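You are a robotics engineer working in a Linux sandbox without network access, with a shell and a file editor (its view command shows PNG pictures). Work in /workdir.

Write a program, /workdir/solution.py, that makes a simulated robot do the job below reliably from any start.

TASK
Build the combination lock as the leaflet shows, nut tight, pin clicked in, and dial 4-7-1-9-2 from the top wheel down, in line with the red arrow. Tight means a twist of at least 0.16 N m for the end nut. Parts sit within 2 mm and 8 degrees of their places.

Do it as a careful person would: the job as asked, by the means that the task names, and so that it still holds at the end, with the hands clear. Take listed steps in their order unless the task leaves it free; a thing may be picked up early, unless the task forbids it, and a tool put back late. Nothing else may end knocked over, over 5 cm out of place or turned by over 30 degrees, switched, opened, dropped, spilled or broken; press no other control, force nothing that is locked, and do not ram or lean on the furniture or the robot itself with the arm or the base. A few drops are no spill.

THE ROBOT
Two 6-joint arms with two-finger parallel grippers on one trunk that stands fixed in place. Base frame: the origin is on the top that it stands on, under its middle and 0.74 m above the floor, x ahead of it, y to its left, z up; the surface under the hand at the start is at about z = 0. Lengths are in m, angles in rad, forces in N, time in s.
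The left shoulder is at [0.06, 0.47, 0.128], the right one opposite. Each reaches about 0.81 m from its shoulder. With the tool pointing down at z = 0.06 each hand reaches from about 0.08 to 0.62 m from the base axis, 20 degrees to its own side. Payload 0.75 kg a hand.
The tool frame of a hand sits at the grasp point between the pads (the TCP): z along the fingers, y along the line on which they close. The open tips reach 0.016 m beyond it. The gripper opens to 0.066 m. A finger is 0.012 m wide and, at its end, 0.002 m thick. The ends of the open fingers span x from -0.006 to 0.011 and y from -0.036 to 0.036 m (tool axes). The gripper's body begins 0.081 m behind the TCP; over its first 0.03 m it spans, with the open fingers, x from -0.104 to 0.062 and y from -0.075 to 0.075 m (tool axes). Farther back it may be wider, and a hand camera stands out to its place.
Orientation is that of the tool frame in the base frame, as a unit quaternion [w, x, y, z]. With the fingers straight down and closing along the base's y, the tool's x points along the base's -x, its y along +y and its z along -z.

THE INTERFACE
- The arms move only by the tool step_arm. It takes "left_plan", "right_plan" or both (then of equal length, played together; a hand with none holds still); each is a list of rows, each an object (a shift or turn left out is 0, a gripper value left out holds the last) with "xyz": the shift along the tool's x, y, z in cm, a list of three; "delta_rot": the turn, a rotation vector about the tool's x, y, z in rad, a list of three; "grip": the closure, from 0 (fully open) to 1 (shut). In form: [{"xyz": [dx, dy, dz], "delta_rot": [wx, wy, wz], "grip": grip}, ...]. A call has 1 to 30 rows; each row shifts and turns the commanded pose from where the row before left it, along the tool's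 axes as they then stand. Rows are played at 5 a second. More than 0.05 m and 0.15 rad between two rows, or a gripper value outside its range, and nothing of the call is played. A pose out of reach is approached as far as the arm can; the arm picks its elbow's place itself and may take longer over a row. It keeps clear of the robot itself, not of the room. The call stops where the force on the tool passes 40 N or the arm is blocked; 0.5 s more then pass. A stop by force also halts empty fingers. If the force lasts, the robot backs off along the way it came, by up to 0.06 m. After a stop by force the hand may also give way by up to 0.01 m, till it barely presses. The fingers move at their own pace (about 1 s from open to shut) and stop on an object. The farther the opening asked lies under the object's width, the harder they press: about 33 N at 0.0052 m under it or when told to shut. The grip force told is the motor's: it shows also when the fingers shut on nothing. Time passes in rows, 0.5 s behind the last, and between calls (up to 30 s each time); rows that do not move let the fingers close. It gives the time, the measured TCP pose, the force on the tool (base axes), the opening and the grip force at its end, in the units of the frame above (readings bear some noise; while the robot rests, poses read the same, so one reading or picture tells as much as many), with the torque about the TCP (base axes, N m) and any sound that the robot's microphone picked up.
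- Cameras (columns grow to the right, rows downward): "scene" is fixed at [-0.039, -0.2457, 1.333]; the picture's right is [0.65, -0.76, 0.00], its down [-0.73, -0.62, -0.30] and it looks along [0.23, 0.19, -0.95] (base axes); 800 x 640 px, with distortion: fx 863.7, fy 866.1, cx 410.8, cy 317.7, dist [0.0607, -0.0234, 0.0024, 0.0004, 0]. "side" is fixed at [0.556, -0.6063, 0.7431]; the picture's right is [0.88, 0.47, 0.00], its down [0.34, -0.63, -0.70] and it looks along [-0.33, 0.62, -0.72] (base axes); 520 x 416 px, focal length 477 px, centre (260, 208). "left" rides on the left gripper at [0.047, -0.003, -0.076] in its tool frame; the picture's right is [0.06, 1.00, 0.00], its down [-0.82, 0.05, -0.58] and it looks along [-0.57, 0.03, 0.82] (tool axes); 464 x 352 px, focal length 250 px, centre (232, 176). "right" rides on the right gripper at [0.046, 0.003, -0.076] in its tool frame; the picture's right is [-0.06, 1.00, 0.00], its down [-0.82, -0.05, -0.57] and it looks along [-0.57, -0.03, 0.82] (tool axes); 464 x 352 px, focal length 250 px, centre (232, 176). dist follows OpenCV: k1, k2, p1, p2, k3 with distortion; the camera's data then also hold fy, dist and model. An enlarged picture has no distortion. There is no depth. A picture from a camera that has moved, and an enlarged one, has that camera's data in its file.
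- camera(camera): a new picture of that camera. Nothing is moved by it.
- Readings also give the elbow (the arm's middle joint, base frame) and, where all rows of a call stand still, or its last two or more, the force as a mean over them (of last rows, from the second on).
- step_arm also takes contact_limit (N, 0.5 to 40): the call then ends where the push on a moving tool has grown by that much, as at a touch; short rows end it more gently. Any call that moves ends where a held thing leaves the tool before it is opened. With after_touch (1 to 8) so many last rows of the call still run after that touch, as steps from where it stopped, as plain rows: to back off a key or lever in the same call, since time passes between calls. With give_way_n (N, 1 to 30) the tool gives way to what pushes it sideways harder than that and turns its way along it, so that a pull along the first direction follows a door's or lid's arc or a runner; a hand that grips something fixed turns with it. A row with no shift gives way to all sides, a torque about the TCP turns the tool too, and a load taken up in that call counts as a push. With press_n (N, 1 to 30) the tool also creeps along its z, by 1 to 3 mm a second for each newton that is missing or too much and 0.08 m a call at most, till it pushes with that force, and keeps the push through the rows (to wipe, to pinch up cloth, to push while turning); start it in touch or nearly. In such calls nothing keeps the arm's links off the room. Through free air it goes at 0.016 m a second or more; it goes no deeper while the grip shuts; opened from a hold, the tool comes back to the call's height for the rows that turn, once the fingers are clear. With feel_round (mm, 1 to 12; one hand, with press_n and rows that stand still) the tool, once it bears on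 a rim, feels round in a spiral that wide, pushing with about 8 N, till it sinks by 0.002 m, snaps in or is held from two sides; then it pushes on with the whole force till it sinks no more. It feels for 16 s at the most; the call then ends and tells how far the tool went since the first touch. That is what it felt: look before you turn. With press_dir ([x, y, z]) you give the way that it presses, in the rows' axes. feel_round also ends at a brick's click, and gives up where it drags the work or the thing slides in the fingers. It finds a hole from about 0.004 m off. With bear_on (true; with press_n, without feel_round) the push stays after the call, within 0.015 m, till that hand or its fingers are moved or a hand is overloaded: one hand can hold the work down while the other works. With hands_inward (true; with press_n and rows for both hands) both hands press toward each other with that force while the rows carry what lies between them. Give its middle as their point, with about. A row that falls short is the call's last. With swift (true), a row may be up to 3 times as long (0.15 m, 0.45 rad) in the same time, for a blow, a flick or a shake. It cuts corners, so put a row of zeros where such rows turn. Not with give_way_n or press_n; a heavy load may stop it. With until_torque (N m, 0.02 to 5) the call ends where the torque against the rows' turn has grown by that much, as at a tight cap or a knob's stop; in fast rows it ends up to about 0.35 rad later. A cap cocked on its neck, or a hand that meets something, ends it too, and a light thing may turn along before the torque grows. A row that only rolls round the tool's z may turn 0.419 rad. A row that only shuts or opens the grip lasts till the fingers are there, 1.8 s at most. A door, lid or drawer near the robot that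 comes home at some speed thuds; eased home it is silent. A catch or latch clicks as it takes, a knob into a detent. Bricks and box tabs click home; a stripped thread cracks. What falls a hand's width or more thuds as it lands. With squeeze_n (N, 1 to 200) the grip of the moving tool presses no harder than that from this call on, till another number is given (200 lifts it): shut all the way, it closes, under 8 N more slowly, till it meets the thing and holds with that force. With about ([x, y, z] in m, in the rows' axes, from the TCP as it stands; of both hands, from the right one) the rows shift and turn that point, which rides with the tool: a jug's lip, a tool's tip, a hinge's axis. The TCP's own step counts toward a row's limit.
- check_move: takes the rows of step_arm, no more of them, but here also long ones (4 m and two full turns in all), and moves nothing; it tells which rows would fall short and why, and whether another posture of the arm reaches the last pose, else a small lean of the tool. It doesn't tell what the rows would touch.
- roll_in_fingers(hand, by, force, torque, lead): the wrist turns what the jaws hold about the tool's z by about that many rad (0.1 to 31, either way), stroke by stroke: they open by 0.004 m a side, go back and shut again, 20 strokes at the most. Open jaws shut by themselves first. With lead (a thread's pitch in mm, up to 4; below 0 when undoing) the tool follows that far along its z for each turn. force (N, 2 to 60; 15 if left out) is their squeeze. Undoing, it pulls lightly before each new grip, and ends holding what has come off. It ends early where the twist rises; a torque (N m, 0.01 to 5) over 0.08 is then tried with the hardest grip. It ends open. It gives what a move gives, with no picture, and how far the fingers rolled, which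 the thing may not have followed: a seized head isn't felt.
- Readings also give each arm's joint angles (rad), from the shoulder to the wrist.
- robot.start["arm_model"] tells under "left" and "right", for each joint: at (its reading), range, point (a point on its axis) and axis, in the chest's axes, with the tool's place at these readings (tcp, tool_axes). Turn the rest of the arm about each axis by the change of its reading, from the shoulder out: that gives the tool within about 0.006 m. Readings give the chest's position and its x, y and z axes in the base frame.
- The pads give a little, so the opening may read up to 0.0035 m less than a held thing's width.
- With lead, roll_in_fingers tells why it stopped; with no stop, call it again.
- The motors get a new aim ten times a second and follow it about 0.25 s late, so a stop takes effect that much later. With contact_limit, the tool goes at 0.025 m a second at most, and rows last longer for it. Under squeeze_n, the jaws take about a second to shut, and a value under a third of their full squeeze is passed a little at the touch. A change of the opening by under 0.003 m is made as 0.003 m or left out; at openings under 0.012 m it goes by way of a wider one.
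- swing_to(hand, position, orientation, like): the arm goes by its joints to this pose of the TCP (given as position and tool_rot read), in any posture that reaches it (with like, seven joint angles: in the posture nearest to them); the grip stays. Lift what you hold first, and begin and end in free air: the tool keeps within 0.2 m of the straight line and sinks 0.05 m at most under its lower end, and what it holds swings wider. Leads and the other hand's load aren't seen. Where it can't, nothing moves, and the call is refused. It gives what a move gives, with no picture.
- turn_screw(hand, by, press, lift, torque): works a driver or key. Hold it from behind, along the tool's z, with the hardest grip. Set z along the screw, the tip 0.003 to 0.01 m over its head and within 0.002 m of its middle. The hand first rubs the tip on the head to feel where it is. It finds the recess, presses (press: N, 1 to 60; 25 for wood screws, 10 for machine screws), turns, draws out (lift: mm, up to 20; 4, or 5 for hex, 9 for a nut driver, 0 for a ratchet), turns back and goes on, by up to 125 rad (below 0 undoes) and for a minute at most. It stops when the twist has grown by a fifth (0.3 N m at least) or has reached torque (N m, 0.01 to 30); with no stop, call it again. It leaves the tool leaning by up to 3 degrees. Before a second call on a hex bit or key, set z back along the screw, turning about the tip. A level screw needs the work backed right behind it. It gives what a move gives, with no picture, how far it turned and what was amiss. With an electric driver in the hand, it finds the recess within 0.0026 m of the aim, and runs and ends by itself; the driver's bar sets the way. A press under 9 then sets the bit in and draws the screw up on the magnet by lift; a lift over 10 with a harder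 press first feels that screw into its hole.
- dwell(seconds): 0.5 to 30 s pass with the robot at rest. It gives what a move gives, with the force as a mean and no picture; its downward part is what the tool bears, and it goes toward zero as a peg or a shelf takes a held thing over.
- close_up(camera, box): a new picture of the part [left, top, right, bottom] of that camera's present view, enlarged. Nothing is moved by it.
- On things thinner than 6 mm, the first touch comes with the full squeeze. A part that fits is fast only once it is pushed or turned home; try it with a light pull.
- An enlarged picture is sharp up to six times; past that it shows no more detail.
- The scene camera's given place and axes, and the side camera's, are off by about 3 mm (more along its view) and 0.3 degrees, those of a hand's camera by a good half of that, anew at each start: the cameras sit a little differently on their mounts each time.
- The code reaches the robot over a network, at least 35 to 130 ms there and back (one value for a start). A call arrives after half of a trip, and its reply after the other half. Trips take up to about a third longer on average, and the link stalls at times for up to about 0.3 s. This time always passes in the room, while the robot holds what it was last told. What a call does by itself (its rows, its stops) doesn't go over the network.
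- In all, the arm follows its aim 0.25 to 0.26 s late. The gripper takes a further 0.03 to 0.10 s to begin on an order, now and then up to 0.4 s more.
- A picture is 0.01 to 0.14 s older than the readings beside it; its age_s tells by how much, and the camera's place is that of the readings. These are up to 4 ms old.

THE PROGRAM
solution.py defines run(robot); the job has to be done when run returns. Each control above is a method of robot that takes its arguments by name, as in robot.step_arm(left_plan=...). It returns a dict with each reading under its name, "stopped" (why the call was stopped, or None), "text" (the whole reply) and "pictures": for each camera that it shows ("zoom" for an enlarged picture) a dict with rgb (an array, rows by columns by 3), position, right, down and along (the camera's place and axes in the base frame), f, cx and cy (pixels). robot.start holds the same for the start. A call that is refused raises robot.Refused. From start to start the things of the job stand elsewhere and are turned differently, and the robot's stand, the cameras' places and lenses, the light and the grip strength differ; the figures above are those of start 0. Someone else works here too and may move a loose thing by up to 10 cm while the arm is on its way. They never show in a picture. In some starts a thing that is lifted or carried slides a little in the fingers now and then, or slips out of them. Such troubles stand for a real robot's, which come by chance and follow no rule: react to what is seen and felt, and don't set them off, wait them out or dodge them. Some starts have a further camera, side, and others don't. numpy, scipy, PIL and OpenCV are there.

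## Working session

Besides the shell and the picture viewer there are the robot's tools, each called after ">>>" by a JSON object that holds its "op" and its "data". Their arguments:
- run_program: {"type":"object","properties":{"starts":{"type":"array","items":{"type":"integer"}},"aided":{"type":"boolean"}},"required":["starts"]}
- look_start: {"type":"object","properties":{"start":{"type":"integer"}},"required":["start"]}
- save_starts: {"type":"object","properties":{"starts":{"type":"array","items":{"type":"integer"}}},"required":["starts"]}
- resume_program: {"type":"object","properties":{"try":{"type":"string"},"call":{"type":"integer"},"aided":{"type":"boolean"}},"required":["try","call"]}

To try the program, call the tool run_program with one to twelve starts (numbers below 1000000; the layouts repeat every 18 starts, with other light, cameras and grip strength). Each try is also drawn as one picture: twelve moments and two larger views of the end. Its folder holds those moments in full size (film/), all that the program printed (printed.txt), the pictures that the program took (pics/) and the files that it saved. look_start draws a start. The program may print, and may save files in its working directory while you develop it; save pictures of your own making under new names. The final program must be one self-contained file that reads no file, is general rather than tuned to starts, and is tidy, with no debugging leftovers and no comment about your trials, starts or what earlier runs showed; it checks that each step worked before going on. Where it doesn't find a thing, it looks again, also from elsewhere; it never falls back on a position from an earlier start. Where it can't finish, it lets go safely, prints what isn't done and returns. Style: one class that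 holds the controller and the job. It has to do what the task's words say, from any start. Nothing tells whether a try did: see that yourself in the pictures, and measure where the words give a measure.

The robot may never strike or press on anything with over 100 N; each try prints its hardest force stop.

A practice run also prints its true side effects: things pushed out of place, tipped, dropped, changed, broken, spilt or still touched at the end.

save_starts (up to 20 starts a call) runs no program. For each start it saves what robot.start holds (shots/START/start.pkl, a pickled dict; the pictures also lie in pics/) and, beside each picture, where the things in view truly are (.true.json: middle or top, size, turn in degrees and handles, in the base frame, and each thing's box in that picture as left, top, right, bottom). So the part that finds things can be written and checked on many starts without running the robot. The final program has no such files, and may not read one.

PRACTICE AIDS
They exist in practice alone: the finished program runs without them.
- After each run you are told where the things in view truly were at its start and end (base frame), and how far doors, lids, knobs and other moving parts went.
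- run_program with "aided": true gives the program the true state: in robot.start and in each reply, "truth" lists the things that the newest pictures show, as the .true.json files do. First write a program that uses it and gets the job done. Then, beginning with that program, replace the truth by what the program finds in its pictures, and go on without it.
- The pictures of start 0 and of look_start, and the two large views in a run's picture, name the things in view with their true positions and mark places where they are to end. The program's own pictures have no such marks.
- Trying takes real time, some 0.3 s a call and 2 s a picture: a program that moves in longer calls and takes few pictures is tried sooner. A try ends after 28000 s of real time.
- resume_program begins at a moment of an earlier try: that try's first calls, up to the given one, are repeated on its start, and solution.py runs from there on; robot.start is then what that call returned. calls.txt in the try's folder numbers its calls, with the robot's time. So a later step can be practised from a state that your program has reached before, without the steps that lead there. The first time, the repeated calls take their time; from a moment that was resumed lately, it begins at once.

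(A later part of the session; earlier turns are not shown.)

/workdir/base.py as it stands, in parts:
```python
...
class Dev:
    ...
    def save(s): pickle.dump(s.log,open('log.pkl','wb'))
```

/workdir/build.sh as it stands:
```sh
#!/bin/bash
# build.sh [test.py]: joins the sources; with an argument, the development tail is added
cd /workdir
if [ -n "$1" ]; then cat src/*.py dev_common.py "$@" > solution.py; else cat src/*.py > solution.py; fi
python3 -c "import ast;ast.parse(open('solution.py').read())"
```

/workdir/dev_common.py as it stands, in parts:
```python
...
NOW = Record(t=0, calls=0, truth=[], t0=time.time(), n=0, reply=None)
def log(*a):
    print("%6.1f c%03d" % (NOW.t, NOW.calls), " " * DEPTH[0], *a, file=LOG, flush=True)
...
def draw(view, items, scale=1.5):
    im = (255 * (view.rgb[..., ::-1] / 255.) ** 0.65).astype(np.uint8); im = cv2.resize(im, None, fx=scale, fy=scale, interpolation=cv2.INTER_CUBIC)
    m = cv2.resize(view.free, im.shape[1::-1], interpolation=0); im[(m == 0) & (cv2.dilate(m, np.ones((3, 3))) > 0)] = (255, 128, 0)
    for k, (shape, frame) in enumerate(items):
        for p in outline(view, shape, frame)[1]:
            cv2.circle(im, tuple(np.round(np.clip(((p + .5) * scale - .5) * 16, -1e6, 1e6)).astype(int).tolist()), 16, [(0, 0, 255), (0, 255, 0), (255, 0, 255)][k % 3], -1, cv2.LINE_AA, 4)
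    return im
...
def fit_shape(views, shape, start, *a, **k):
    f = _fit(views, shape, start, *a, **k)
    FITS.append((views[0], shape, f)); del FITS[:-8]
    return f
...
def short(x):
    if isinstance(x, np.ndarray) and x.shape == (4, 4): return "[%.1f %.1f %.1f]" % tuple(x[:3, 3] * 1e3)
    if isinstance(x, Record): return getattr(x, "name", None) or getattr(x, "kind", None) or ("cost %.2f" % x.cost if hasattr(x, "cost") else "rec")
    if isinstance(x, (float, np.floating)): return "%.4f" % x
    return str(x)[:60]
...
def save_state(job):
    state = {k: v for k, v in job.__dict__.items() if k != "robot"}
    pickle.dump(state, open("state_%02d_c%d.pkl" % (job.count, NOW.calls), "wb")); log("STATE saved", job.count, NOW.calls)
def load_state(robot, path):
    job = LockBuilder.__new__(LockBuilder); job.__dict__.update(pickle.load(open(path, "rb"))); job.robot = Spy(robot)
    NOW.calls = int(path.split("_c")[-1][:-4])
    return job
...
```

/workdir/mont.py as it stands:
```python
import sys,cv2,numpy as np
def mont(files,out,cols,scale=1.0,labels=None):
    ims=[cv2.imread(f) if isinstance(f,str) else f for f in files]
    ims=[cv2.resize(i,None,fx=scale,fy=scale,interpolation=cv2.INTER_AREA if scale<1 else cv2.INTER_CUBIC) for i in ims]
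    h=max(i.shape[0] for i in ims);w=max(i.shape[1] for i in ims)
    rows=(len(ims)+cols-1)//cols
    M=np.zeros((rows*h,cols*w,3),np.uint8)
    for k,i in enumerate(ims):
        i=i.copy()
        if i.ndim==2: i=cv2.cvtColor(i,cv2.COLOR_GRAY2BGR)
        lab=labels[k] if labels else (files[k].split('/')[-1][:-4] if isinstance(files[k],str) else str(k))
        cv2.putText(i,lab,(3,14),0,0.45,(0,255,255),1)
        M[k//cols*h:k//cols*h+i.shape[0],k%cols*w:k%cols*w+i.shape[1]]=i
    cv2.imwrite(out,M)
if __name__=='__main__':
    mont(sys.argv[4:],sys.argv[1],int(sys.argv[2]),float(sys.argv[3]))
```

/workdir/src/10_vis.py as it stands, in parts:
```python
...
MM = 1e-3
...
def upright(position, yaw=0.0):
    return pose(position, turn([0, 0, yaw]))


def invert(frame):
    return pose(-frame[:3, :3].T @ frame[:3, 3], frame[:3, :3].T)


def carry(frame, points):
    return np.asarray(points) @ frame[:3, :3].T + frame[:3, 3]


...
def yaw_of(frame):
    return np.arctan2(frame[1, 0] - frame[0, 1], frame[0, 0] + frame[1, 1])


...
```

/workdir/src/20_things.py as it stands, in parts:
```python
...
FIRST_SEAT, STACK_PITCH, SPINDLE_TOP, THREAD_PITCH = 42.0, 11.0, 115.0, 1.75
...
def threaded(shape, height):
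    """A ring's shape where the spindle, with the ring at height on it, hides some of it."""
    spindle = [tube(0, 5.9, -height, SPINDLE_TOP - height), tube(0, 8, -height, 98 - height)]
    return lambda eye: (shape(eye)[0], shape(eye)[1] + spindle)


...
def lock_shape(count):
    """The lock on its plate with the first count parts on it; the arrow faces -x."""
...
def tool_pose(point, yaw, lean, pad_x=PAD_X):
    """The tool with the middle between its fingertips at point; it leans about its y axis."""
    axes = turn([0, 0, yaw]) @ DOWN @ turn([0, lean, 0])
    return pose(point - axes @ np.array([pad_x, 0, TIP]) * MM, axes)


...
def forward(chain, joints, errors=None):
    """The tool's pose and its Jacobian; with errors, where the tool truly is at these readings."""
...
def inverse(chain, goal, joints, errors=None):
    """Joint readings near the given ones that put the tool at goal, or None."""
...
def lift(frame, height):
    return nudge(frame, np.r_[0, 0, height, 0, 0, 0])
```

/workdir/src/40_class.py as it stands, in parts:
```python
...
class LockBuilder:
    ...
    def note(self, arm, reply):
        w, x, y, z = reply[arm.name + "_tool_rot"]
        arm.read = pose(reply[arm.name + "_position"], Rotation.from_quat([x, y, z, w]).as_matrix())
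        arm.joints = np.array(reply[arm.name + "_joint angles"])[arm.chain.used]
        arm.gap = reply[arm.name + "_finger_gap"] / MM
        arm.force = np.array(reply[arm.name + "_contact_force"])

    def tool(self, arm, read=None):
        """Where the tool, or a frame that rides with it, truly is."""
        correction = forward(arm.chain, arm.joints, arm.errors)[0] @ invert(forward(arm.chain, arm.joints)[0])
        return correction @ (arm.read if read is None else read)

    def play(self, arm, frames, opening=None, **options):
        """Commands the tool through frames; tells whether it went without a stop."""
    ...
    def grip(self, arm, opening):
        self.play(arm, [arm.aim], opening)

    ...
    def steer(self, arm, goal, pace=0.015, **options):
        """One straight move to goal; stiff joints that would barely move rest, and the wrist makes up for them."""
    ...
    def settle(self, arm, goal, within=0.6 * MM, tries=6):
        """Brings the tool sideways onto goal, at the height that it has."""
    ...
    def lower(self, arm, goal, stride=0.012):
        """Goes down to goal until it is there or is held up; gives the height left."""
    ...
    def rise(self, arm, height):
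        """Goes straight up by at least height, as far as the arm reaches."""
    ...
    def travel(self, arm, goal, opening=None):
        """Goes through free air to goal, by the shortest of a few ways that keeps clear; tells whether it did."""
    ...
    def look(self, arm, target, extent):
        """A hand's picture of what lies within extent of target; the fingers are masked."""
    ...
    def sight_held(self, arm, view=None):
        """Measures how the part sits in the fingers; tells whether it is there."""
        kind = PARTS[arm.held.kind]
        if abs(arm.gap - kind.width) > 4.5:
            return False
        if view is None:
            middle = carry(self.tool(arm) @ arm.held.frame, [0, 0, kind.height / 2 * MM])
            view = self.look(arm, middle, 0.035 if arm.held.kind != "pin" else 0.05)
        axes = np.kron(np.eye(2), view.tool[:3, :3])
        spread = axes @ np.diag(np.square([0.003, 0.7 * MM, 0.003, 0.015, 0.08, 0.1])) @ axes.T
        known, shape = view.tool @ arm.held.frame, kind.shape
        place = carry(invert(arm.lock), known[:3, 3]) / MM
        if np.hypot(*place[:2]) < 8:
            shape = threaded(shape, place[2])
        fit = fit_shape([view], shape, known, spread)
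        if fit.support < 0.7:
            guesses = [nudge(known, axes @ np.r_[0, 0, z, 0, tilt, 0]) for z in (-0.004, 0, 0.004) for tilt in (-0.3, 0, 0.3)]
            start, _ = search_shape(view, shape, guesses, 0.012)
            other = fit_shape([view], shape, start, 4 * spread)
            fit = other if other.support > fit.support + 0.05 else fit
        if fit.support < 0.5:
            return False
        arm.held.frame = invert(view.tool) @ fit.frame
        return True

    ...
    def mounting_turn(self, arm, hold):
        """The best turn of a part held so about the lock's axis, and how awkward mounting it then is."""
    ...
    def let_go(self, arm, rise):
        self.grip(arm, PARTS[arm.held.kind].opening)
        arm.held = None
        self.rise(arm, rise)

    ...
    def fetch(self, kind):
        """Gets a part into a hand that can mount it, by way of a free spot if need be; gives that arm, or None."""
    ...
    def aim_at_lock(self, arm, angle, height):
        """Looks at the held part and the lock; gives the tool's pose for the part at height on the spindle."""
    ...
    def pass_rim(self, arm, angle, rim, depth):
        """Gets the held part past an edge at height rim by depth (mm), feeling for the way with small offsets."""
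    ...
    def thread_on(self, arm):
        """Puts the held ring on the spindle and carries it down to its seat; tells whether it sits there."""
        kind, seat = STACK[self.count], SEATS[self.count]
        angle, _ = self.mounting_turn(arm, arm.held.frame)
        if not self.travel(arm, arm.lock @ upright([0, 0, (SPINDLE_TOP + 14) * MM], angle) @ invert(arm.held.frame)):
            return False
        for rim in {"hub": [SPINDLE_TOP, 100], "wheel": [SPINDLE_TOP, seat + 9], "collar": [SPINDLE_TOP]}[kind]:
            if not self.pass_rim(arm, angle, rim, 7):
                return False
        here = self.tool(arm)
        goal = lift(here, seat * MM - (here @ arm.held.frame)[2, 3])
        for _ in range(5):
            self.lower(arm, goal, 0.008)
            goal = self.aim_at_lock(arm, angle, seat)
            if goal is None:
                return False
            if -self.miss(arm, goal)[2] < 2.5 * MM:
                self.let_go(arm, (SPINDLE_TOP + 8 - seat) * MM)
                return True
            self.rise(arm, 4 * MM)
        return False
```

```bash
cd /workdir && grep -E "sight_held|grip" runs/015_start1/log.txt | tail -14 | cut -c1-150; cd runs/015_start1; python3 ../../mont.py ../../v/m.png 3 0.62 d043* d044* d048* d050* d051* d058*; cd ../..;  grep -E "sight_held" runs/015_start3/log.txt runs/015_start5/log.txt | awk '{print $2,$3,$8,$(NF-10),$(NF-9),$(NF-8),$(NF-7),$(NF-6),$(NF-5),$(NF-4),$(NF-3),$(NF-2)}' | head -0
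```

```text
 160.5 c176    sight_held -> True sup 0.80/120 d036 held [ 2.38 -0.35 17.51] gap 20.9 axis [0.8 0.2] yaw -41.0
 168.0 c185    sight_held -> True sup 0.84/121 d038 held [ 2.49 -0.36 17.36] gap 20.9 axis [ 0.3 -0.1] yaw -41.5
 174.3 c193    sight_held -> True sup 0.83/109 d040 held [ 2.46 -0.39 17.37] gap 20.9 axis [ 0.6 -0.1] yaw -41.6
 184.2 c203   sight_held -> True sup 0.89/51 d042 held [ 2.35 -0.33 19.31] gap 20.9 axis [-3.2  0. ] yaw -42.0
 185.5 c204    grip -> None gap 27.8 z 70.2
 197.0 c214    grip -> None gap 32.5 z 14.9
 199.2 c217    sight_held -> True sup 0.87/105 d045 held [ 0.24 -0.35 14.88] gap 32.5 axis [1.3 0. ] yaw 71.1
 202.8 c221    sight_held -> True sup 0.81/105 d046 held [ 0.41 -0.34 14.49] gap 32.5 axis [1.1 0.1] yaw 71.2
 211.2 c231    sight_held -> True sup 0.90/105 d048 held [ 0.18 -0.31 15.23] gap 32.5 axis [1.  0.2] yaw 71.2
 218.7 c239   sight_held -> True sup 0.66/71 0.73/66 d050 held [-1.69  0.12 10.96] gap 32.5 axis [18.5 -1.8] yaw 67.9
 221.2 c243   sight_held -> True sup 0.80/69 d052 held [-1.59 -0.08 12.69] gap 32.5 axis [19.2 -2.3] yaw 66.6
 224.8 c248   sight_held -> True sup 0.83/69 d054 held [-1.74 -0.24 13.17] gap 32.5 axis [18.7 -1.4] yaw 68.9
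 227.3 c252   sight_held -> True sup 0.87/65 d056 held [-1.37 -0.26 12.51] gap 32.5 axis [18.4 -0.9] yaw 70.0
 229.7 c256   sight_held -> True sup 0.76/68 d058 held [-1.41 -0.21 12.61] gap 32.5 axis [18.  -1.1] yaw 69.6
```

View /workdir/v/m.png

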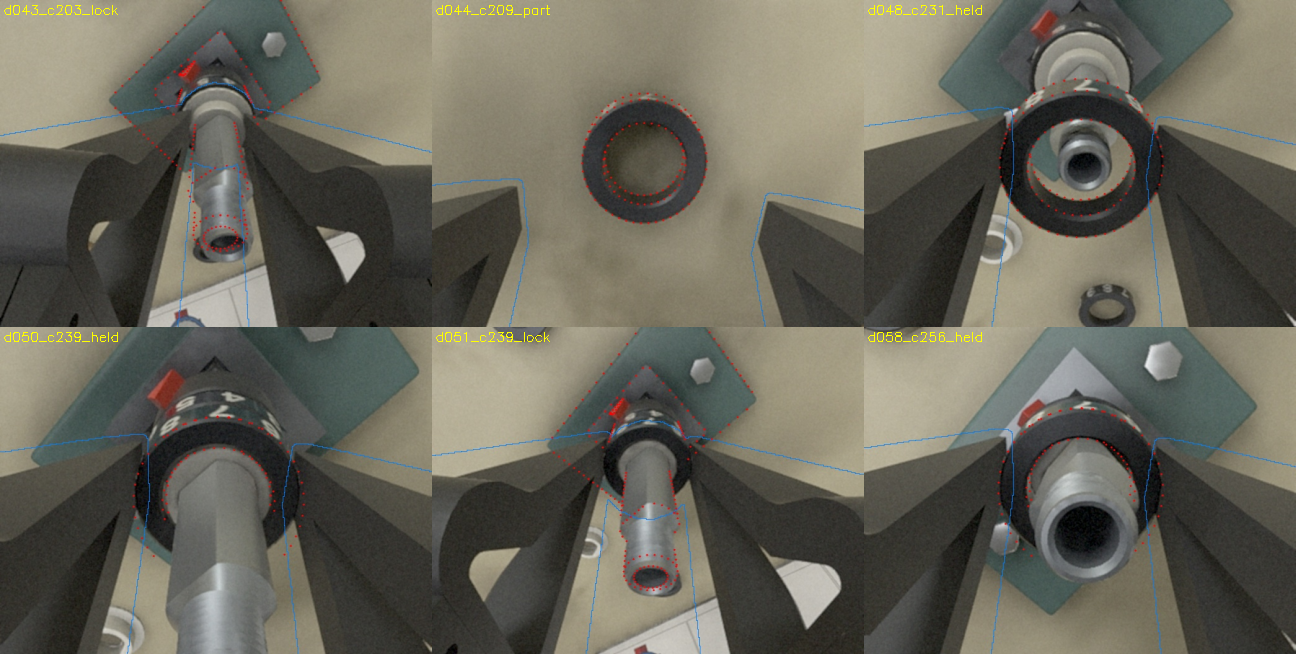

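```bash
cd /workdir && python3 - <<'E'
p='src/40_class.py';s=open(p).read()
s=s.replace('''        if np.hypot(*place[:2]) < 8:
            shape = threaded(shape, place[2])
        fit = fit_shape([view], shape, known, spread)
        if fit.support < 0.7:''','''        on_spindle = np.hypot(*place[:2]) < 8 and place[2] < SPINDLE_TOP - 9
        if on_spindle:
            shape = threaded(shape, place[2])
        fit = fit_shape([view], shape, known, spread)
        if fit.support < (0.45 if on_spindle else 0.7):''')
s=s.replace('''        if fit.support < 0.5:
            return False
        arm.held.frame''','''        if fit.support < (0.4 if on_spindle else 0.5):
            return False
        arm.held.frame''')
a=s.index('        for _ in range(5):\n            self.lower(arm, goal, 0.008)')
s=s[:a]+'''        for twist in (0, 0.02, -0.02, 0):
            if self.lower(arm, goal, 0.008) < 3 * MM:
                break
            self.rise(arm, 4 * MM)
            goal = self.aim_at_lock(arm, angle + twist, seat)
            if goal is None:
                return False
        self.let_go(arm, (SPINDLE_TOP + 8) * MM - (self.tool(arm) @ arm.held.frame)[2, 3])
        return True
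'''
open(p,'w').write(s)
E
cat > t5.py <<'E'
def show(job, arm, tag):
    v = job.look(arm, carry(arm.lock, [0, 0, .105]), .04); NOW.n += 1
    cv2.imwrite("d%03d_c%03d_%s.jpg" % (NOW.n, NOW.calls, tag), draw(v, [(lock_shape(job.count), arm.lock)])); near_lock1(job)
def near_lock1(job):
    for t in NOW.truth:
        if t["name"] in ("end nut", "locking pin", "combination lock body"): log("   TRUE", t)
def run(robot):
    job = load_state(robot, "/workdir/runs/015_start3/state_11_c502.pkl")
    try:
        arm = job.fetch("nut"); save_state(job)
        angle, _ = job.mounting_turn(arm, arm.held.frame)
        job.travel(arm, arm.lock @ upright([0, 0, (SPINDLE_TOP + 14) * MM], angle) @ invert(arm.held.frame))
        goal = job.aim_at_lock(arm, angle, SPINDLE_TOP)
        job.settle(arm, goal, 1.5 * MM); job.lower(arm, lift(goal, 3.5 * MM)); job.settle(arm, goal, 0.6 * MM, 6)
        save_state(job)
        job.lower(arm, lift(goal, -7 * MM), 0.003); show(job, arm, "nut")
        for k in range(5):
            r = job.robot.roll_in_fingers(hand=arm.name, by=12, lead=1.75, torque=0.3); log(r["text"])
            job.note(arm, r); log("z", job.tool(arm)[:3, 3] * 1e3, arm.joints); show(job, arm, "roll")
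    except Exception:
        log(traceback.format_exc())
    log("real time", time.time() - NOW.t0)
E
./build.sh t5.py
```

```text
(no output)
```

>>> {"op": "resume_program", "data": {"try": "015_start3", "call": 502, "aided": true}}

```text
start 3: the program ran to its end; ended at 845 s after 51 calls; force stops 0; side effects: com wheel0 is still touched; com wheel2 is still touched; picture: runs/016_start3/film.png
truly, at the start (base frame, m): wheel hub middle [0.399, 0.168, 0.006], turned 69.0 degrees; number wheel middle [0.272, -0.544, 0.004], turned -40.0 degrees; wheel hub middle [0.379, 0.018, 0.006], turned -96.0 degrees; number wheel middle [0.403, -0.456, 0.004], turned -36.0 degrees; wheel hub middle [0.253, -0.013, 0.006], turned -84.0 degrees; number wheel middle [0.331, -0.468, 0.004], turned -56.0 degrees; wheel hub middle [0.406, 0.073, 0.006], turned -74.0 degrees; number wheel middle [0.417, -0.042, 0.004], turned 140.0 degrees; wheel hub middle [0.515, 0.128, 0.006], turned -107.0 degrees; number wheel middle [0.415, -0.219, 0.004], turned 36.0 degrees; thrust collar middle [0.246, -0.139, 0.004], turned 8.0 degrees; end nut middle [0.342, 0.085, 0.005], turned -44.0 degrees; locking pin middle [0.381, -0.346, 0.044], turned -77.0 degrees; combination lock body middle [0.318, -0.13, 0.063], turned -90.0 degrees; pin stand middle [0.381, -0.346, 0.017], turned -77.0 degrees; combination lock leaflet middle [0.574, -0.145, 0.133], turned -88.0 degrees
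truly, at the end (base frame, m): wheel hub middle [0.32, -0.13, 0.08], turned 88.0 degrees; number wheel middle [0.319, -0.13, 0.059], turned 15.0 degrees; wheel hub middle [0.319, -0.13, 0.058], turned -92.0 degrees; number wheel middle [0.32, -0.13, 0.081], turned 1.0 degrees; wheel hub middle [0.319, -0.13, 0.047], turned -92.0 degrees; number wheel middle [0.319, -0.13, 0.048], turned -15.0 degrees; wheel hub middle [0.32, -0.13, 0.069], turned -92.0 degrees; number wheel middle [0.32, -0.13, 0.092], turned 135.0 degrees; wheel hub middle [0.32, -0.13, 0.091], turned -92.0 degrees; number wheel middle [0.32, -0.13, 0.07], turned 45.0 degrees; thrust collar middle [0.32, -0.13, 0.101], turned -104.0 degrees; end nut middle [0.319, -0.13, 0.115], turned -3.0 degrees; locking pin middle [0.381, -0.346, 0.044], turned -77.0 degrees; combination lock body middle [0.317, -0.13, 0.063], turned -90.0 degrees; pin stand middle [0.381, -0.346, 0.017], turned -77.0 degrees; combination lock leaflet middle [0.574, -0.145, 0.133], turned -88.0 degrees
```

```bash
cd /workdir && ls runs/016_start3; grep -n "STATE" runs/016_start3/log.txt;  sed -n '/STATE saved 11 5[3-9]/,$p' runs/016_start3/log.txt | cut -c1-420 | head -70; cd runs/016_start3; python3 ../../mont.py ../../v/m.png 3 0.62 $(ls d*held* | tail -1) $(ls d*lock* | tail -1) d*nut* $(ls d*roll* | sed -n '1p;2p;5p')
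```

```text
calls.txt
d001_c505_part.jpg
d002_c513_held.jpg
d003_c516_held.jpg
d004_c526_part.jpg
d005_c533_held.jpg
d006_c537_held.jpg
d007_c537_lock.jpg
d008_c543_nut.jpg
d009_c545_roll.jpg
d010_c547_roll.jpg
d011_c549_roll.jpg
d012_c551_roll.jpg
d013_c553_roll.jpg
film
film.png
log.txt
pics
printed.txt
solution.py
state_11_c533.pkl
state_11_c539.pkl
54: 538.8 c533  STATE saved 11 533
66: 544.2 c539  STATE saved 11 539
 538.8 c533  STATE saved 11 533
 542.1 c535  travel -> True z 143.7 miss [ 0.4 -1.9  2.7 -0.1 -0.4 -0.5] sag [-1 -8 -8  2  6  0] F [0.2 0.6 2.3] gap 28.5
 542.1 c537  sight_held -> True sup 0.81/103 d006 held [-1.12  0.22 17.76] gap 28.5 axis [3.1 0.1] yaw -162.0
 542.1 c537  sight_lock -> [320.4 -129.3 -0.2] sup 0.95/99 0.91/98 d007 res [-0.18  0.06  0.34  0.12 -0.44 -0.06] local [ 0.24 -0.04 -0.18 -0.03  0.02  0.02]
 542.1 c537  settle right [320.6 -129.5 132.6] 0.0015
 543.2 c538   steer -> True z 143.7 miss [ 1.2 -0.3 -0.1 -0.1 -0.3  0.1] sag [-1 -8 -8  0  5  0] F [ 1.2  0.3 -1.3] gap 28.5
 543.2 c538  settle -> True 
 543.2 c538  lower right [320.6 -129.5 136.1]
 544.2 c539   steer -> True z 136.7 miss [ 0.  -0.3 -0.6  0.2 -0.1  0.2] sag [-1 -8 -6 -1  1  0] F [-0.3  0.   3.1] gap 28.5
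 544.2 c539  lower -> 0.0006 
 544.2 c539  settle right [320.6 -129.5 132.6] 0.0006 6
 544.2 c539  settle -> True 
 544.2 c539  STATE saved 11 539
 544.2 c539  lower right [320.6 -129.5 125.6] 0.0030
 545.4 c540   steer -> True z 132.7 miss [-0.4  0.6  1.   0.2  0.3  0.1] sag [-1 -8 -8  1  3  0] F [3.1 4.3 1.9] gap 28.5
 546.6 c541   steer -> True z 129.8 miss [ 0.1 -0.2 -0.1  0.2  0.1  0.1] sag [-1 -8 -6  0  2  0] F [-1.2 -0.7  2. ] gap 28.5
 547.8 c542   steer -> True z 126.9 miss [-0.5  0.2 -0.1  0.1  0.2  0.1] sag [-1 -8 -6  1  2  0] F [3.6 6.2 0.9] gap 28.5
 547.8 c542  lower -> 0.0013 
 547.8 c543     TRUE {'name': 'end nut', 'centre': [0.319, -0.131, 0.116], 'size': [0.03, 0.03, 0.01], 'yaw': -58.0, 'tilt': 0, 'foot_top_z': [0.111, 0.121]}
 547.8 c543     TRUE {'name': 'locking pin', 'centre': [0.381, -0.346, 0.044], 'size': [0.018, 0.018, 0.075], 'yaw': -77.0, 'tilt': 0, 'foot_top_z': [0.006, 0.081]}
 547.8 c543     TRUE {'name': 'combination lock body', 'centre': [0.318, -0.13, 0.063], 'size': [0.034, 0.037, 0.105], 'yaw': -90.0, 'tilt': 0, 'foot_top_z': [0.01, 0.115]}
 617.8 c544     !! roll_in_fingers {'fingers rolled': 4.712, 'strokes': 5}
 617.8 c544  time: 617.8
left_position: [0.2426, 0.5631, 0.2418]
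left_tool_rot: [0.04, -0.241, 0.969, -0.025]
left_contact_force: [4.4, 0.1, 3.2]
left_mean force: [4.61, 0.84, 2.95]
left_wrist_torque: [0.11, -0.07, 0.09]
left_finger_gap: 0.0281
left_grasp_force: 0.0
left_joint angles: [-0.541, -0.552, 0.0, 2.037, 0.072, 1.597, -0.051]
left_elbow: [-0.0311, 0.4149, 0.4152]
right_position: [0.3223, -0.1293, 0.1335]
right_tool_rot: [-0.032, 0.778, 0.626, -0.034]
right_contact_force: [1.0, 1.6, 0.1]
right_mean force: [1.6, 1.62, 0.54]
right_wrist_torque: [0.15, -0.01, 0.09]
right_finger_gap: 0.0657
right_grasp_force: 0.1
right_joint angles: [0.88, 0.305, 0.0, 1.478, 0.079, 1.41, 2.649]
right_elbow: [0.1541, -0.3571, 0.3959]
chest position: [-0.0001, -0.0001, 0.1279]
chest axes: [[1.0, 0.0, 0.0], [0.0, 1.0, 0.0], [0.0, 0.0, 1.0]]
fingers rolled: 4.712
strokes: 5
 617.8 c544  z [ 324.25 -126.18  129.61] [0.88 0.3  1.48 0.08 1.41 2.65]
 617.8 c545     TRUE {'name': 'end nut', 'centre': [0.319, -0.13, 0.115], 'size': [0.03, 0.03, 0.01], 'yaw': -3.0, 'tilt': 0, 'foot_top_z': [0.11, 0.12]}
 617.8 c545     TRUE {'name': 'locking pin', 'centre': [0.381, -0.346, 0.044], 'size': [0.018, 0.018, 0.075], 'yaw': -77.0, 'tilt': 0, 'foot_top_z': [0.006, 0.081]}
 617.8 c545     TRUE {'name': 'combination lock body', 'centre': [0.317, -0.13, 0.063], 'size': [0.034, 0.037, 0.105], 'yaw': -90.0, 'tilt': 0, 'foot_top_z': [0.01, 0.115]}
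 672.8 c546     !! roll_in_fingers {'stopped': 'the arm has no room for the strokes', 'fingers rolled': 0.052, 'strokes': 3}
 672.8 c546  time: 672.8
left_position: [0.2425, 0.563, 0.2417]
left_tool_rot: [0.04, -0.241, 0.969, -0.025]
left_contact_force: [4.9, 1.5, 2.7]
left_wrist_torque: [0.1, -0.04, 0.07]
left_finger_gap: 0.0281
left_grasp_force: 0.1
left_joint angles: [-0.541, -0.552, 0.0, 2.037, 0.072, 1.597, -0.051]
left_elbow: [-0.0311, 0.4149, 0.4152]
right_position: [0.3218, -0.1294, 0.1153]
right_tool_rot: [-0.026, 0.887, 0.457, -0.055]
right_contact_force: [0.5, -0.3, 2.0]
right_wrist_torque: [0.01, -0.17, 0.27]
right_finger_gap: 0.0331
right_grasp_force: 15.9
right_joint angles: [0.873, 0.337, 0.0, 1.497, 0.093, 1.389, 3.044]
right_elbow: [0.16, -0.3509, 0.3921]
chest position: [-0.0001, -0.0001, 0.1279]
chest axes: [[1.0, 0.0, 0.0], [0.0, 1.0, 0.0], [0.0, 0.0, 1.0]]
fingers rolled: 0.052
```

View /workdir/v/m.png

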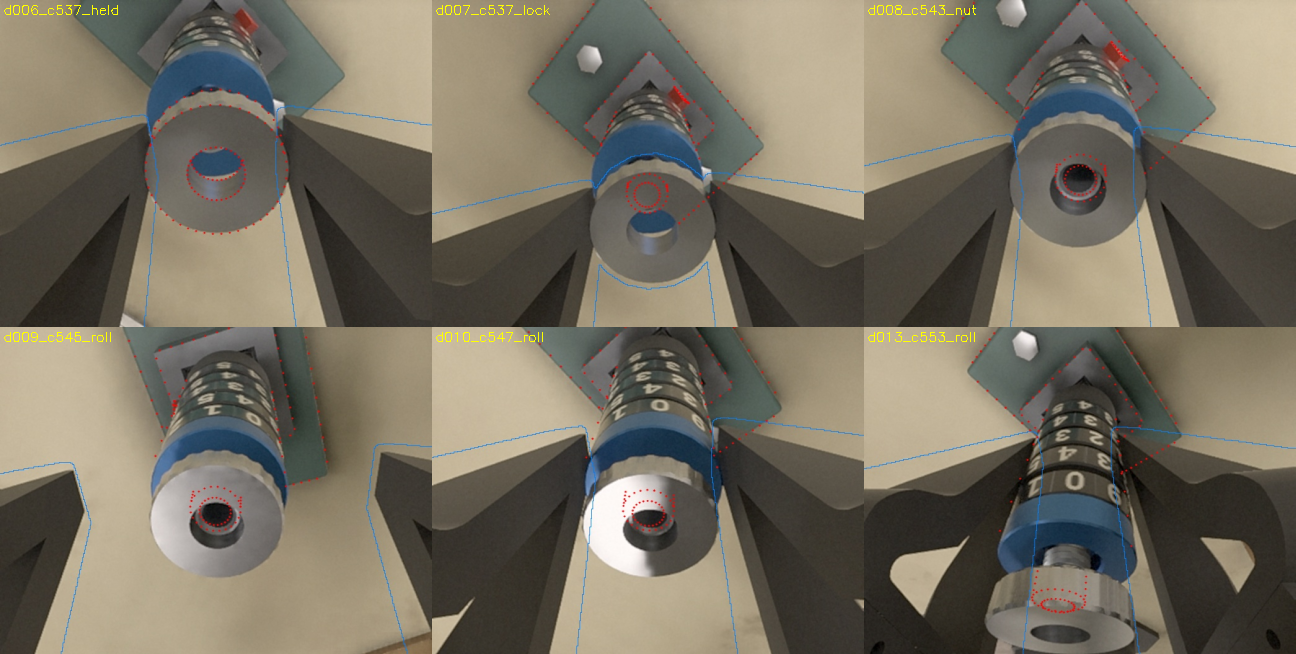

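```bash
cd /workdir && cat > t5.py <<'E'
def show(job, arm, tag):
    v = job.look(arm, carry(arm.lock, [0, 0, .105]), .04); NOW.n += 1
    cv2.imwrite("d%03d_c%03d_%s.jpg" % (NOW.n, NOW.calls, tag), draw(v, [(lock_shape(job.count), arm.lock)])); near_lock1(job)
    pickle.dump((v.rgb, v.frame, v.focal, v.centre, np.packbits(v.free), arm.lock, v.tool, None, job.count), open("d%03d_%s.pkl" % (NOW.n, tag), "wb"))
def near_lock1(job):
    log("   TRUE", *["%s %s %s %s;" % (t["name"][-4:], t["centre"], t["yaw"], t["tilt"]) for t in NOW.truth if t["name"] in ("end nut", "combination lock body")])
def roll(job, arm, angle, step=0.4, **options):
    count = int(np.ceil(abs(angle) / step)); q = arm.joints[5]
    frames = [arm.aim @ upright([0, 0, 0], angle * (k + 1) / count) for k in range(count)]
    ok = job.play(arm, frames, **options); r = NOW.reply
    lag = yaw_of(invert(arm.read) @ arm.aim)
    log("roll %.2f ok %s moved %.3f q6 %.2f lag %.4f torque %.3f F %s gap %.1f grip %.1f tool %s" % (angle, ok, arm.joints[5] - q, arm.joints[5], lag, np.array(r[arm.name + "_wrist_torque"]) @ arm.read[:3, 2], arm.force, arm.gap, r[arm.name + "_grasp_force"], short(job.tool(arm))))
    return ok
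def run(robot):
    job = load_state(robot, "/workdir/runs/016_start3/state_11_c539.pkl")
    try:
        arm = job.arms[1]; log(arm.chain.limits[5], arm.chain.axes[5] @ arm.chain.tool[:3, 2], arm.joints)
        angle, _ = job.mounting_turn(arm, arm.held.frame)
        goal = job.aim_at_lock(arm, angle, SPINDLE_TOP)
        job.lower(arm, lift(goal, -7 * MM), 0.004); show(job, arm, "nut")
        roll(job, arm, 2.6 - arm.joints[5], 0.14, until_torque=0.2); show(job, arm, "roll")
        for k in range(9):
            job.grip(arm, 42); roll(job, arm, -2.0 - arm.joints[5])
            show(job, arm, "open")
            z = [t["foot_top_z"][0] for t in NOW.truth if t["name"] == "end nut"][0]
            here = job.tool(arm); arm.held = None
            goal = tool_pose(carry(arm.lock, [0, 0, z + 0.0035]), np.arctan2(-here[0, 1], here[1, 1]), 0, 0)
            job.lower(arm, goal); job.settle(arm, goal, 0.8 * MM, 3)
            job.play(arm, [arm.aim], 0, squeeze_n=6); log("gap", arm.gap, NOW.reply["right_grasp_force"])
            roll(job, arm, 0.3, 0.15)
            ok = roll(job, arm, 2.6 - arm.joints[5], 0.3); show(job, arm, "roll")
    except Exception:
        log(traceback.format_exc())
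    log("real time", time.time() - NOW.t0)
E
./build.sh t5.py; tail -3 runs/016_start3/calls.txt; sed -n '538,541p' runs/016_start3/calls.txt
```

```text
551 788.8 s close_up
552 844.9 s roll_in_fingers
553 844.9 s close_up
538 543.2 s step_arm
539 544.2 s step_arm
540 545.4 s step_arm
541 546.6 s step_arm
```

>>> {"op": "resume_program", "data": {"try": "016_start3", "call": 539, "aided": true}}

```text
start 3: the program ran to its end; ended at 672 s after 89 calls; force stops 0; side effects: none; picture: runs/017_start3/film.png
truly, at the start (base frame, m): wheel hub middle [0.399, 0.168, 0.006], turned 69.0 degrees; number wheel middle [0.272, -0.544, 0.004], turned -40.0 degrees; wheel hub middle [0.379, 0.018, 0.006], turned -96.0 degrees; number wheel middle [0.403, -0.456, 0.004], turned -36.0 degrees; wheel hub middle [0.253, -0.013, 0.006], turned -84.0 degrees; number wheel middle [0.331, -0.468, 0.004], turned -56.0 degrees; wheel hub middle [0.406, 0.073, 0.006], turned -74.0 degrees; number wheel middle [0.417, -0.042, 0.004], turned 140.0 degrees; wheel hub middle [0.515, 0.128, 0.006], turned -107.0 degrees; number wheel middle [0.415, -0.219, 0.004], turned 36.0 degrees; thrust collar middle [0.246, -0.139, 0.004], turned 8.0 degrees; end nut middle [0.342, 0.085, 0.005], turned -44.0 degrees; locking pin middle [0.381, -0.346, 0.044], turned -77.0 degrees; combination lock body middle [0.318, -0.13, 0.063], turned -90.0 degrees; pin stand middle [0.381, -0.346, 0.017], turned -77.0 degrees; combination lock leaflet middle [0.574, -0.145, 0.133], turned -88.0 degrees
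truly, at the end (base frame, m): number wheel middle [0.329, -0.105, 0.066], turned 9.0 degrees; number wheel middle [0.335, -0.093, 0.083], turned -2.0 degrees; number wheel middle [0.327, -0.11, 0.057], turned -17.0 degrees; number wheel middle [0.337, -0.087, 0.093], turned 171.0 degrees; number wheel middle [0.332, -0.099, 0.074], turned 40.0 degrees; thrust collar middle [0.338, -0.083, 0.1], turned -160.0 degrees; end nut middle [0.34, -0.078, 0.108], turned -40.0 degrees; locking pin middle [0.381, -0.346, 0.044], turned -77.0 degrees; combination lock body middle [0.328, -0.103, 0.069], turned -88.0 degrees; pin stand middle [0.381, -0.346, 0.017], turned -77.0 degrees; combination lock leaflet middle [0.574, -0.145, 0.133], turned -88.0 degrees
```

```bash
cd /workdir && grep -v "settle\|lower\|steer" runs/017_start3/log.txt | cut -c1-200
```

```text
   0.0 c539  [-3.05  3.05] 0.9999996719208786 [0.88 0.3  1.47 0.07 1.45 0.03]
   0.0 c541  sight_held -> True sup 0.89/104 d001 held [-1.06  0.26 17.75] gap 28.5 axis [ 2.8 -0. ] yaw -162.2
   0.0 c541  sight_lock -> [320.1 -129.2 -0.0] sup 0.93/98 0.91/98 d002 res [ 0.1  -0.01  0.08  0.18 -0.38 -0.06] local [-0.04  0.03 -0.02  0.02  0.09  0.03]
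 547.9 c545     TRUE  nut [0.319, -0.13, 0.116] -58.0 0; body [0.317, -0.13, 0.063] -90.0 0;
 554.8 c546  roll 2.57 ok True moved 2.564 q6 2.59 lag 0.0081 torque -0.146 F [ 0.6 -0.7  1.3] gap 28.5 grip 32.8 tool [320.1 -128.9 126.2]
 554.8 c547     TRUE  nut [0.319, -0.129, 0.116] 156.0 1; body [0.317, -0.129, 0.063] -90.0 1;
 555.9 c548  grip -> None gap 42.6 z 126.0
 558.9 c549  roll -4.60 ok True moved -4.591 q6 -1.99 lag -0.0101 torque 0.088 F [1.5 3.  2.2] gap 42.6 grip 0.1 tool [319.7 -129.5 124.0]
 558.9 c550     TRUE  nut [0.319, -0.13, 0.116] 157.0 0; body [0.317, -0.13, 0.063] -90.0 0;
 563.1 c554  gap 29.3 6.5
 564.3 c555  roll 0.30 ok True moved 0.291 q6 -1.70 lag 0.0103 torque -0.153 F [ 0.8  0.5 -0.3] gap 29.3 grip 6.5 tool [320.7 -130.0 125.5]
 567.9 c556  roll 4.30 ok True moved 4.292 q6 2.59 lag 0.0171 torque -0.176 F [1.7 3.2 0. ] gap 29.3 grip 6.8 tool [320.5 -129.7 125.0]
 567.9 c557     TRUE  nut [0.32, -0.13, 0.114] -106.0 0; body [0.318, -0.13, 0.063] -91.0 0;
 569.0 c558  grip -> None gap 42.6 z 125.0
 572.0 c559  roll -4.60 ok True moved -4.586 q6 -1.98 lag -0.0082 torque 0.116 F [2.4 2.9 0.5] gap 42.6 grip 0.1 tool [320.8 -129.3 124.9]
 572.0 c560     TRUE  nut [0.319, -0.13, 0.114] -106.0 0; body [0.318, -0.13, 0.063] -91.0 0;
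 573.7 c561  gap 29.6 6.4
 574.8 c562  roll 0.30 ok True moved 0.287 q6 -1.70 lag 0.0103 torque -0.142 F [-0.7 -1.5 -0.1] gap 29.6 grip 6.4 tool [320.7 -130.1 125.0]
 578.4 c563  roll 4.30 ok True moved 4.300 q6 2.60 lag 0.0124 torque -0.108 F [-1.9 -1.9  0.5] gap 29.6 grip 6.8 tool [320.6 -130.4 124.9]
 578.4 c564     TRUE  nut [0.32, -0.131, 0.114] -7.0 1; body [0.318, -0.13, 0.063] -91.0 1;
 579.5 c565  grip -> None gap 41.4 z 124.9
 582.5 c566  roll -4.60 ok True moved -4.585 q6 -1.98 lag -0.0117 torque 0.115 F [ 1.2  0.7 -0.3] gap 41.4 grip 0.0 tool [320.5 -130.3 124.9]
 582.5 c567     TRUE  nut [0.32, -0.13, 0.113] -6.0 0; body [0.318, -0.13, 0.063] -91.0 0;
 584.2 c568  gap 28.9 7.5
 585.3 c569  roll 0.30 ok True moved 0.288 q6 -1.70 lag 0.0073 torque -0.140 F [ 1.1  2.  -0.1] gap 28.9 grip 7.7 tool [320.8 -130.2 124.9]
 588.9 c570  roll 4.30 ok True moved 4.299 q6 2.60 lag 0.0118 torque -0.101 F [ 3.6  4.4 -0.2] gap 28.9 grip 7.6 tool [320.7 -130.2 124.7]
 588.9 c571     TRUE  nut [0.32, -0.13, 0.113] 92.0 0; body [0.318, -0.13, 0.063] -91.0 0;
 590.0 c572  grip -> None gap 42.2 z 124.7
 592.9 c573  roll -4.60 ok True moved -4.580 q6 -1.98 lag -0.0126 torque 0.074 F [ 1.1  0.3 -1. ] gap 42.2 grip 0.1 tool [321.1 -130.1 124.7]
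 592.9 c574     TRUE  nut [0.319, -0.13, 0.112] 92.0 0; body [0.318, -0.13, 0.063] -91.0 0;
 597.0 c578  gap 29.3 6.8
 598.0 c579  roll 0.30 ok True moved 0.288 q6 -1.70 lag 0.0141 torque -0.147 F [1.9 2.8 1.5] gap 29.3 grip 7.2 tool [321.1 -129.5 124.4]
 601.5 c580  roll 4.30 ok True moved 4.293 q6 2.60 lag 0.0171 torque -0.122 F [5.3 5.7 3. ] gap 29.3 grip 7.4 tool [321.5 -129.0 124.1]
 601.5 c581     TRUE  nut [0.321, -0.13, 0.111] -169.0 1; body [0.318, -0.13, 0.063] -91.0 1;
 602.6 c582  grip -> None gap 42.2 z 124.3
 605.6 c583  roll -4.60 ok True moved -4.577 q6 -1.98 lag -0.0114 torque 0.041 F [ 1.8  1.7 -0.5] gap 42.2 grip 0.0 tool [320.8 -129.9 124.1]
 605.6 c584     TRUE  nut [0.319, -0.13, 0.111] -169.0 0; body [0.317, -0.13, 0.063] -91.0 0;
 610.1 c588  gap 28.9 7.8
 611.1 c589  roll 0.30 ok True moved 0.288 q6 -1.70 lag 0.0150 torque -0.172 F [ 2.1  2.  -0.9] gap 28.9 grip 7.5 tool [320.0 -128.8 123.8]
 615.2 c590  roll 4.30 ok True moved 4.304 q6 2.61 lag 0.0059 torque -0.128 F [1.8 3.2 1.3] gap 28.1 grip 5.4 tool [320.7 -127.3 123.8]
 615.2 c591     TRUE  nut [0.318, -0.134, 0.111] -41.0 2; body [0.317, -0.132, 0.063] -90.0 2;
 616.2 c592  grip -> None gap 42.2 z 124.0
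 619.2 c593  roll -4.62 ok True moved -4.605 q6 -1.99 lag -0.0104 torque 0.052 F [ 3.1  3.5 -0.6] gap 42.2 grip 0.1 tool [320.5 -128.8 123.7]
 619.2 c594     TRUE  nut [0.319, -0.13, 0.11] -41.0 0; body [0.317, -0.13, 0.063] -90.0 0;
 621.1 c595  gap 29.3 7.6
 622.6 c596  roll 0.30 ok True moved 0.286 q6 -1.71 lag 0.0106 torque -0.179 F [4.8 5.3 1.1] gap 29.3 grip 5.5 tool [320.4 -128.9 123.6]
 626.1 c597     !! step_arm {'stopped': 'stopped in row 11 (right hand): the held thing left the tool; the commanded pose is now the measured one', 'stopped in row 11 (right hand)': 'the held thing le
 626.1 c597  roll 4.31 ok False moved 3.019 q6 1.31 lag 0.0000 torque -0.009 F [0.3 1.2 3. ] gap 0.0 grip 14.5 tool [310.1 -122.1 123.7]
 626.1 c598     TRUE  nut [0.327, -0.13, 0.111] -49.0 4; body [0.321, -0.13, 0.064] -90.0 4;
 627.6 c599  grip -> None gap 41.4 z 123.7
 630.0 c600  roll -3.31 ok True moved -3.290 q6 -1.98 lag -0.0685 torque 0.213 F [  0.3 -14.8   9.2] gap 38.8 grip 0.1 tool [331.6 -149.6 126.0]
 630.0 c601     TRUE  nut [0.33, -0.112, 0.112] -42.0 13; body [0.323, -0.121, 0.065] -89.0 13;
 636.6 c606  gap 0.0 22.9
 637.6 c607  roll 0.30 ok True moved 0.293 q6 -1.66 lag -0.0164 torque -0.107 F [ -1.5 -11.1   4. ] gap 0.0 grip 22.7 tool [319.2 -122.2 128.2]
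 641.4 c608  roll 4.25 ok True moved 4.257 q6 2.60 lag 0.0096 torque -0.102 F [0.9 2.4 3.1] gap 0.0 grip 23.1 tool [306.1 -108.3 125.3]
 641.4 c609     TRUE  nut [0.326, -0.105, 0.115] -42.0 16; body [0.321, -0.117, 0.069] -90.0 16;
 642.9 c610  grip -> None gap 41.8 z 127.1
 646.0 c611  roll -4.60 ok True moved -4.587 q6 -1.98 lag -0.0088 torque 0.071 F [0.  0.3 1. ] gap 42.2 grip 0.1 tool [306.7 -109.3 124.5]
 646.0 c612     TRUE  nut [0.341, -0.083, 0.11] -41.0 31; body [0.328, -0.105, 0.07] -88.0 31;
 653.7 c617  gap 0.0 25.7
 654.7 c618  roll 0.30 ok True moved 0.299 q6 -1.72 lag 0.0093 torque -0.079 F [ 5.2  7.7 -0.2] gap 0.0 grip 25.5 tool [321.5 -128.2 112.6]
 658.3 c619  roll 4.32 ok True moved 4.307 q6 2.59 lag 0.0169 torque -0.124 F [ 4.3  5.6 -0.1] gap 0.0 grip 25.7 tool [321.5 -128.5 112.8]
 658.3 c620     TRUE  nut [0.34, -0.078, 0.108] -40.0 34; body [0.328, -0.103, 0.069] -88.0 34;
 659.8 c621  grip -> None gap 41.4 z 112.6
 662.8 c622  roll -4.60 ok True moved -4.578 q6 -1.98 lag -0.0069 torque 0.111 F [ 2.6  4.9 -0.6] gap 41.4 grip 0.0 tool [321.4 -129.1 112.3]
 662.8 c623     TRUE  nut [0.34, -0.078, 0.108] -40.0 34; body [0.328, -0.103, 0.069] -88.0 34;
 666.8 c625  gap 0.0 14.7
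 667.8 c626  roll 0.30 ok True moved 0.294 q6 -1.69 lag 0.0109 torque -0.103 F [ 1.6  0.9 -0.1] gap 0.0 grip 15.3 tool [319.5 -128.9 112.0]
 671.4 c627  roll 4.29 ok True moved 4.286 q6 2.60 lag 0.0123 torque -0.145 F [-3.1 -2.7 -1.4] gap 0.0 grip 14.7 tool [318.6 -129.2 111.8]
 671.4 c628     TRUE  nut [0.34, -0.078, 0.108] -40.0 34; body [0.328, -0.103, 0.069] -88.0 34;
 671.4 c628  real time 790.3668649196625
```

```bash
cd /workdir && cat >> dev_common.py <<'E'
def show(job, arm, tag, z=.105, extent=.04):
    v = job.look(arm, carry(arm.lock, [0, 0, z]), extent); NOW.n += 1
    cv2.imwrite("d%03d_c%03d_%s.jpg" % (NOW.n, NOW.calls, tag), draw(v, [(lock_shape(job.count), arm.lock)])); tops()
    pickle.dump((v.rgb, v.frame, v.focal, v.centre, np.packbits(v.free), arm.lock, v.tool, None, job.count), open("d%03d_%s.pkl" % (NOW.n, tag), "wb"))
    pickle.dump(NOW.truth, open("d%03d_%s.truth" % (NOW.n, tag), "wb"))
    return v
def tops():
    log("   TRUE", *["%s %s %s %s;" % (t["name"][-4:], t["centre"], t["yaw"], t["tilt"]) for t in NOW.truth if t["name"] in ("end nut", "combination lock body", "locking pin")])
LEADS = []
_play = LockBuilder.play
def play(self, arm, frames, *a, **k):
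    ok = _play(self, arm, frames, *a, **k)
    if ok:
        q = inverse(arm.chain, arm.aim @ invert(invert(forward(arm.chain, arm.joints)[0]) @ arm.read), arm.joints)
        if q is not None: LEADS.append(np.r_[arm.joints, q - arm.joints, forward(arm.chain, arm.joints)[1].T @ np.r_[arm.force, NOW.reply[arm.name + "_wrist_torque"]]])
        if len(LEADS) % 10 == 0: np.save("leads.npy", LEADS)
    return ok
LockBuilder.play = play
E
cat > t5.py <<'E'
def roll(job, arm, angle, step=0.4, **options):
    count = int(np.ceil(abs(angle) / step)); q = arm.joints[5]; aim, sag = arm.aim, arm.sag
    frames = [arm.aim @ upright([0, 0, 0], angle * (k + 1) / count) for k in range(count)]
    ok = job.play(arm, frames, **options); r = NOW.reply
    lag = yaw_of(invert(arm.read) @ arm.aim)
    log("roll %.2f ok %s moved %.3f q6 %.3f lag %.4f torque %.3f F %s gap %.1f grip %.1f tool %s" % (angle, ok, arm.joints[5] - q, arm.joints[5], lag, np.array(r[arm.name + "_wrist_torque"]) @ arm.read[:3, 2], arm.force, arm.gap, r[arm.name + "_grasp_force"], short(job.tool(arm))))
    if not ok: arm.sag = sag; log(r["stopped"])
    return ok
def regrip(job, arm, q6, squeeze):
    job.grip(arm, 42); roll(job, arm, q6 - arm.joints[5])
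    show(job, arm, "open")
    z = [t["foot_top_z"][0] for t in NOW.truth if t["name"] == "end nut"][0]
    here = job.tool(arm); arm.held = None
    goal = tool_pose(carry(arm.lock, [0, 0, z + 0.003]), np.arctan2(-here[0, 1], here[1, 1]), 0, 0)
    job.steer(arm, goal); job.lower(arm, goal); job.settle(arm, goal, 0.7 * MM, 4)
    job.play(arm, [arm.aim], 0, squeeze_n=squeeze)
def run(robot):
    job = load_state(robot, "/workdir/runs/016_start3/state_11_c539.pkl")
    try:
        arm = job.arms[1]
        angle, _ = job.mounting_turn(arm, arm.held.frame)
        goal = job.aim_at_lock(arm, angle, SPINDLE_TOP)
        job.lower(arm, lift(goal, -7 * MM), 0.004); show(job, arm, "nut")
        roll(job, arm, 2.4 - arm.joints[5], 0.1, until_torque=0.1); show(job, arm, "roll")
        for k in range(12):
            regrip(job, arm, -1.2, 10)
            ok = roll(job, arm, 3.0, 0.1001, until_torque=0.1); show(job, arm, "roll")
            if not ok: break
        regrip(job, arm, 0, 200); save_state(job)
        for k in range(14):
            roll(job, arm, 0.03); 
            t = np.array(NOW.reply[arm.name + "_wrist_torque"]) @ arm.read[:3, 2]
            if t < -0.42: break
        show(job, arm, "tight")
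        job.grip(arm, 42); job.rise(arm, 0.02); job.count = 12; save_state(job)
        arm = job.fetch("pin"); save_state(job)
        angle, _ = job.mounting_turn(arm, arm.held.frame)
        job.travel(arm, arm.lock @ upright([0, 0, (SPINDLE_TOP + 10) * MM], angle) @ invert(arm.held.frame))
        if job.pass_rim(arm, angle, SPINDLE_TOP, 9):
            here = job.tool(arm); goal = lift(here, 67 * MM - (here @ arm.held.frame)[2, 3])
            job.lower(arm, goal, 0.006); show(job, arm, "pin"); save_state(job)
    except Exception:
        log(traceback.format_exc())
    np.save("leads.npy", LEADS)
    log("real time", time.time() - NOW.t0)
E
./build.sh t5.py
```

```text
(no output)
```

>>> {"op": "resume_program", "data": {"try": "016_start3", "call": 539, "aided": true}}

```text
start 3: the program ran to its end; ended at 752 s after 125 calls; force stops 0; side effects: com pin is still touched; picture: runs/018_start3/film.png
truly, at the start (base frame, m): wheel hub middle [0.399, 0.168, 0.006], turned 69.0 degrees; number wheel middle [0.272, -0.544, 0.004], turned -40.0 degrees; wheel hub middle [0.379, 0.018, 0.006], turned -96.0 degrees; number wheel middle [0.403, -0.456, 0.004], turned -36.0 degrees; wheel hub middle [0.253, -0.013, 0.006], turned -84.0 degrees; number wheel middle [0.331, -0.468, 0.004], turned -56.0 degrees; wheel hub middle [0.406, 0.073, 0.006], turned -74.0 degrees; number wheel middle [0.417, -0.042, 0.004], turned 140.0 degrees; wheel hub middle [0.515, 0.128, 0.006], turned -107.0 degrees; number wheel middle [0.415, -0.219, 0.004], turned 36.0 degrees; thrust collar middle [0.246, -0.139, 0.004], turned 8.0 degrees; end nut middle [0.342, 0.085, 0.005], turned -44.0 degrees; locking pin middle [0.381, -0.346, 0.044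], turned -77.0 degrees; combination lock body middle [0.318, -0.13, 0.063], turned -90.0 degrees; pin stand middle [0.381, -0.346, 0.017], turned -77.0 degrees; combination lock leaflet middle [0.574, -0.145, 0.133], turned -88.0 degrees
truly, at the end (base frame, m): number wheel middle [0.319, -0.13, 0.059], turned 15.0 degrees; number wheel middle [0.32, -0.13, 0.081], turned -1.0 degrees; number wheel middle [0.319, -0.13, 0.048], turned -15.0 degrees; number wheel middle [0.32, -0.13, 0.092], turned 134.0 degrees; number wheel middle [0.32, -0.13, 0.07], turned 46.0 degrees; thrust collar middle [0.32, -0.13, 0.101], turned -107.0 degrees; end nut middle [0.32, -0.13, 0.11], turned -52.0 degrees; locking pin middle [0.32, -0.129, 0.125], turned -62.0 degrees; combination lock body middle [0.318, -0.13, 0.063], turned -91.0 degrees; combination lock leaflet middle [0.574, -0.145, 0.133], turned -88.0 degrees; pin stand middle [0.38, -0.347, 0.017], turned -77.0 degrees
```

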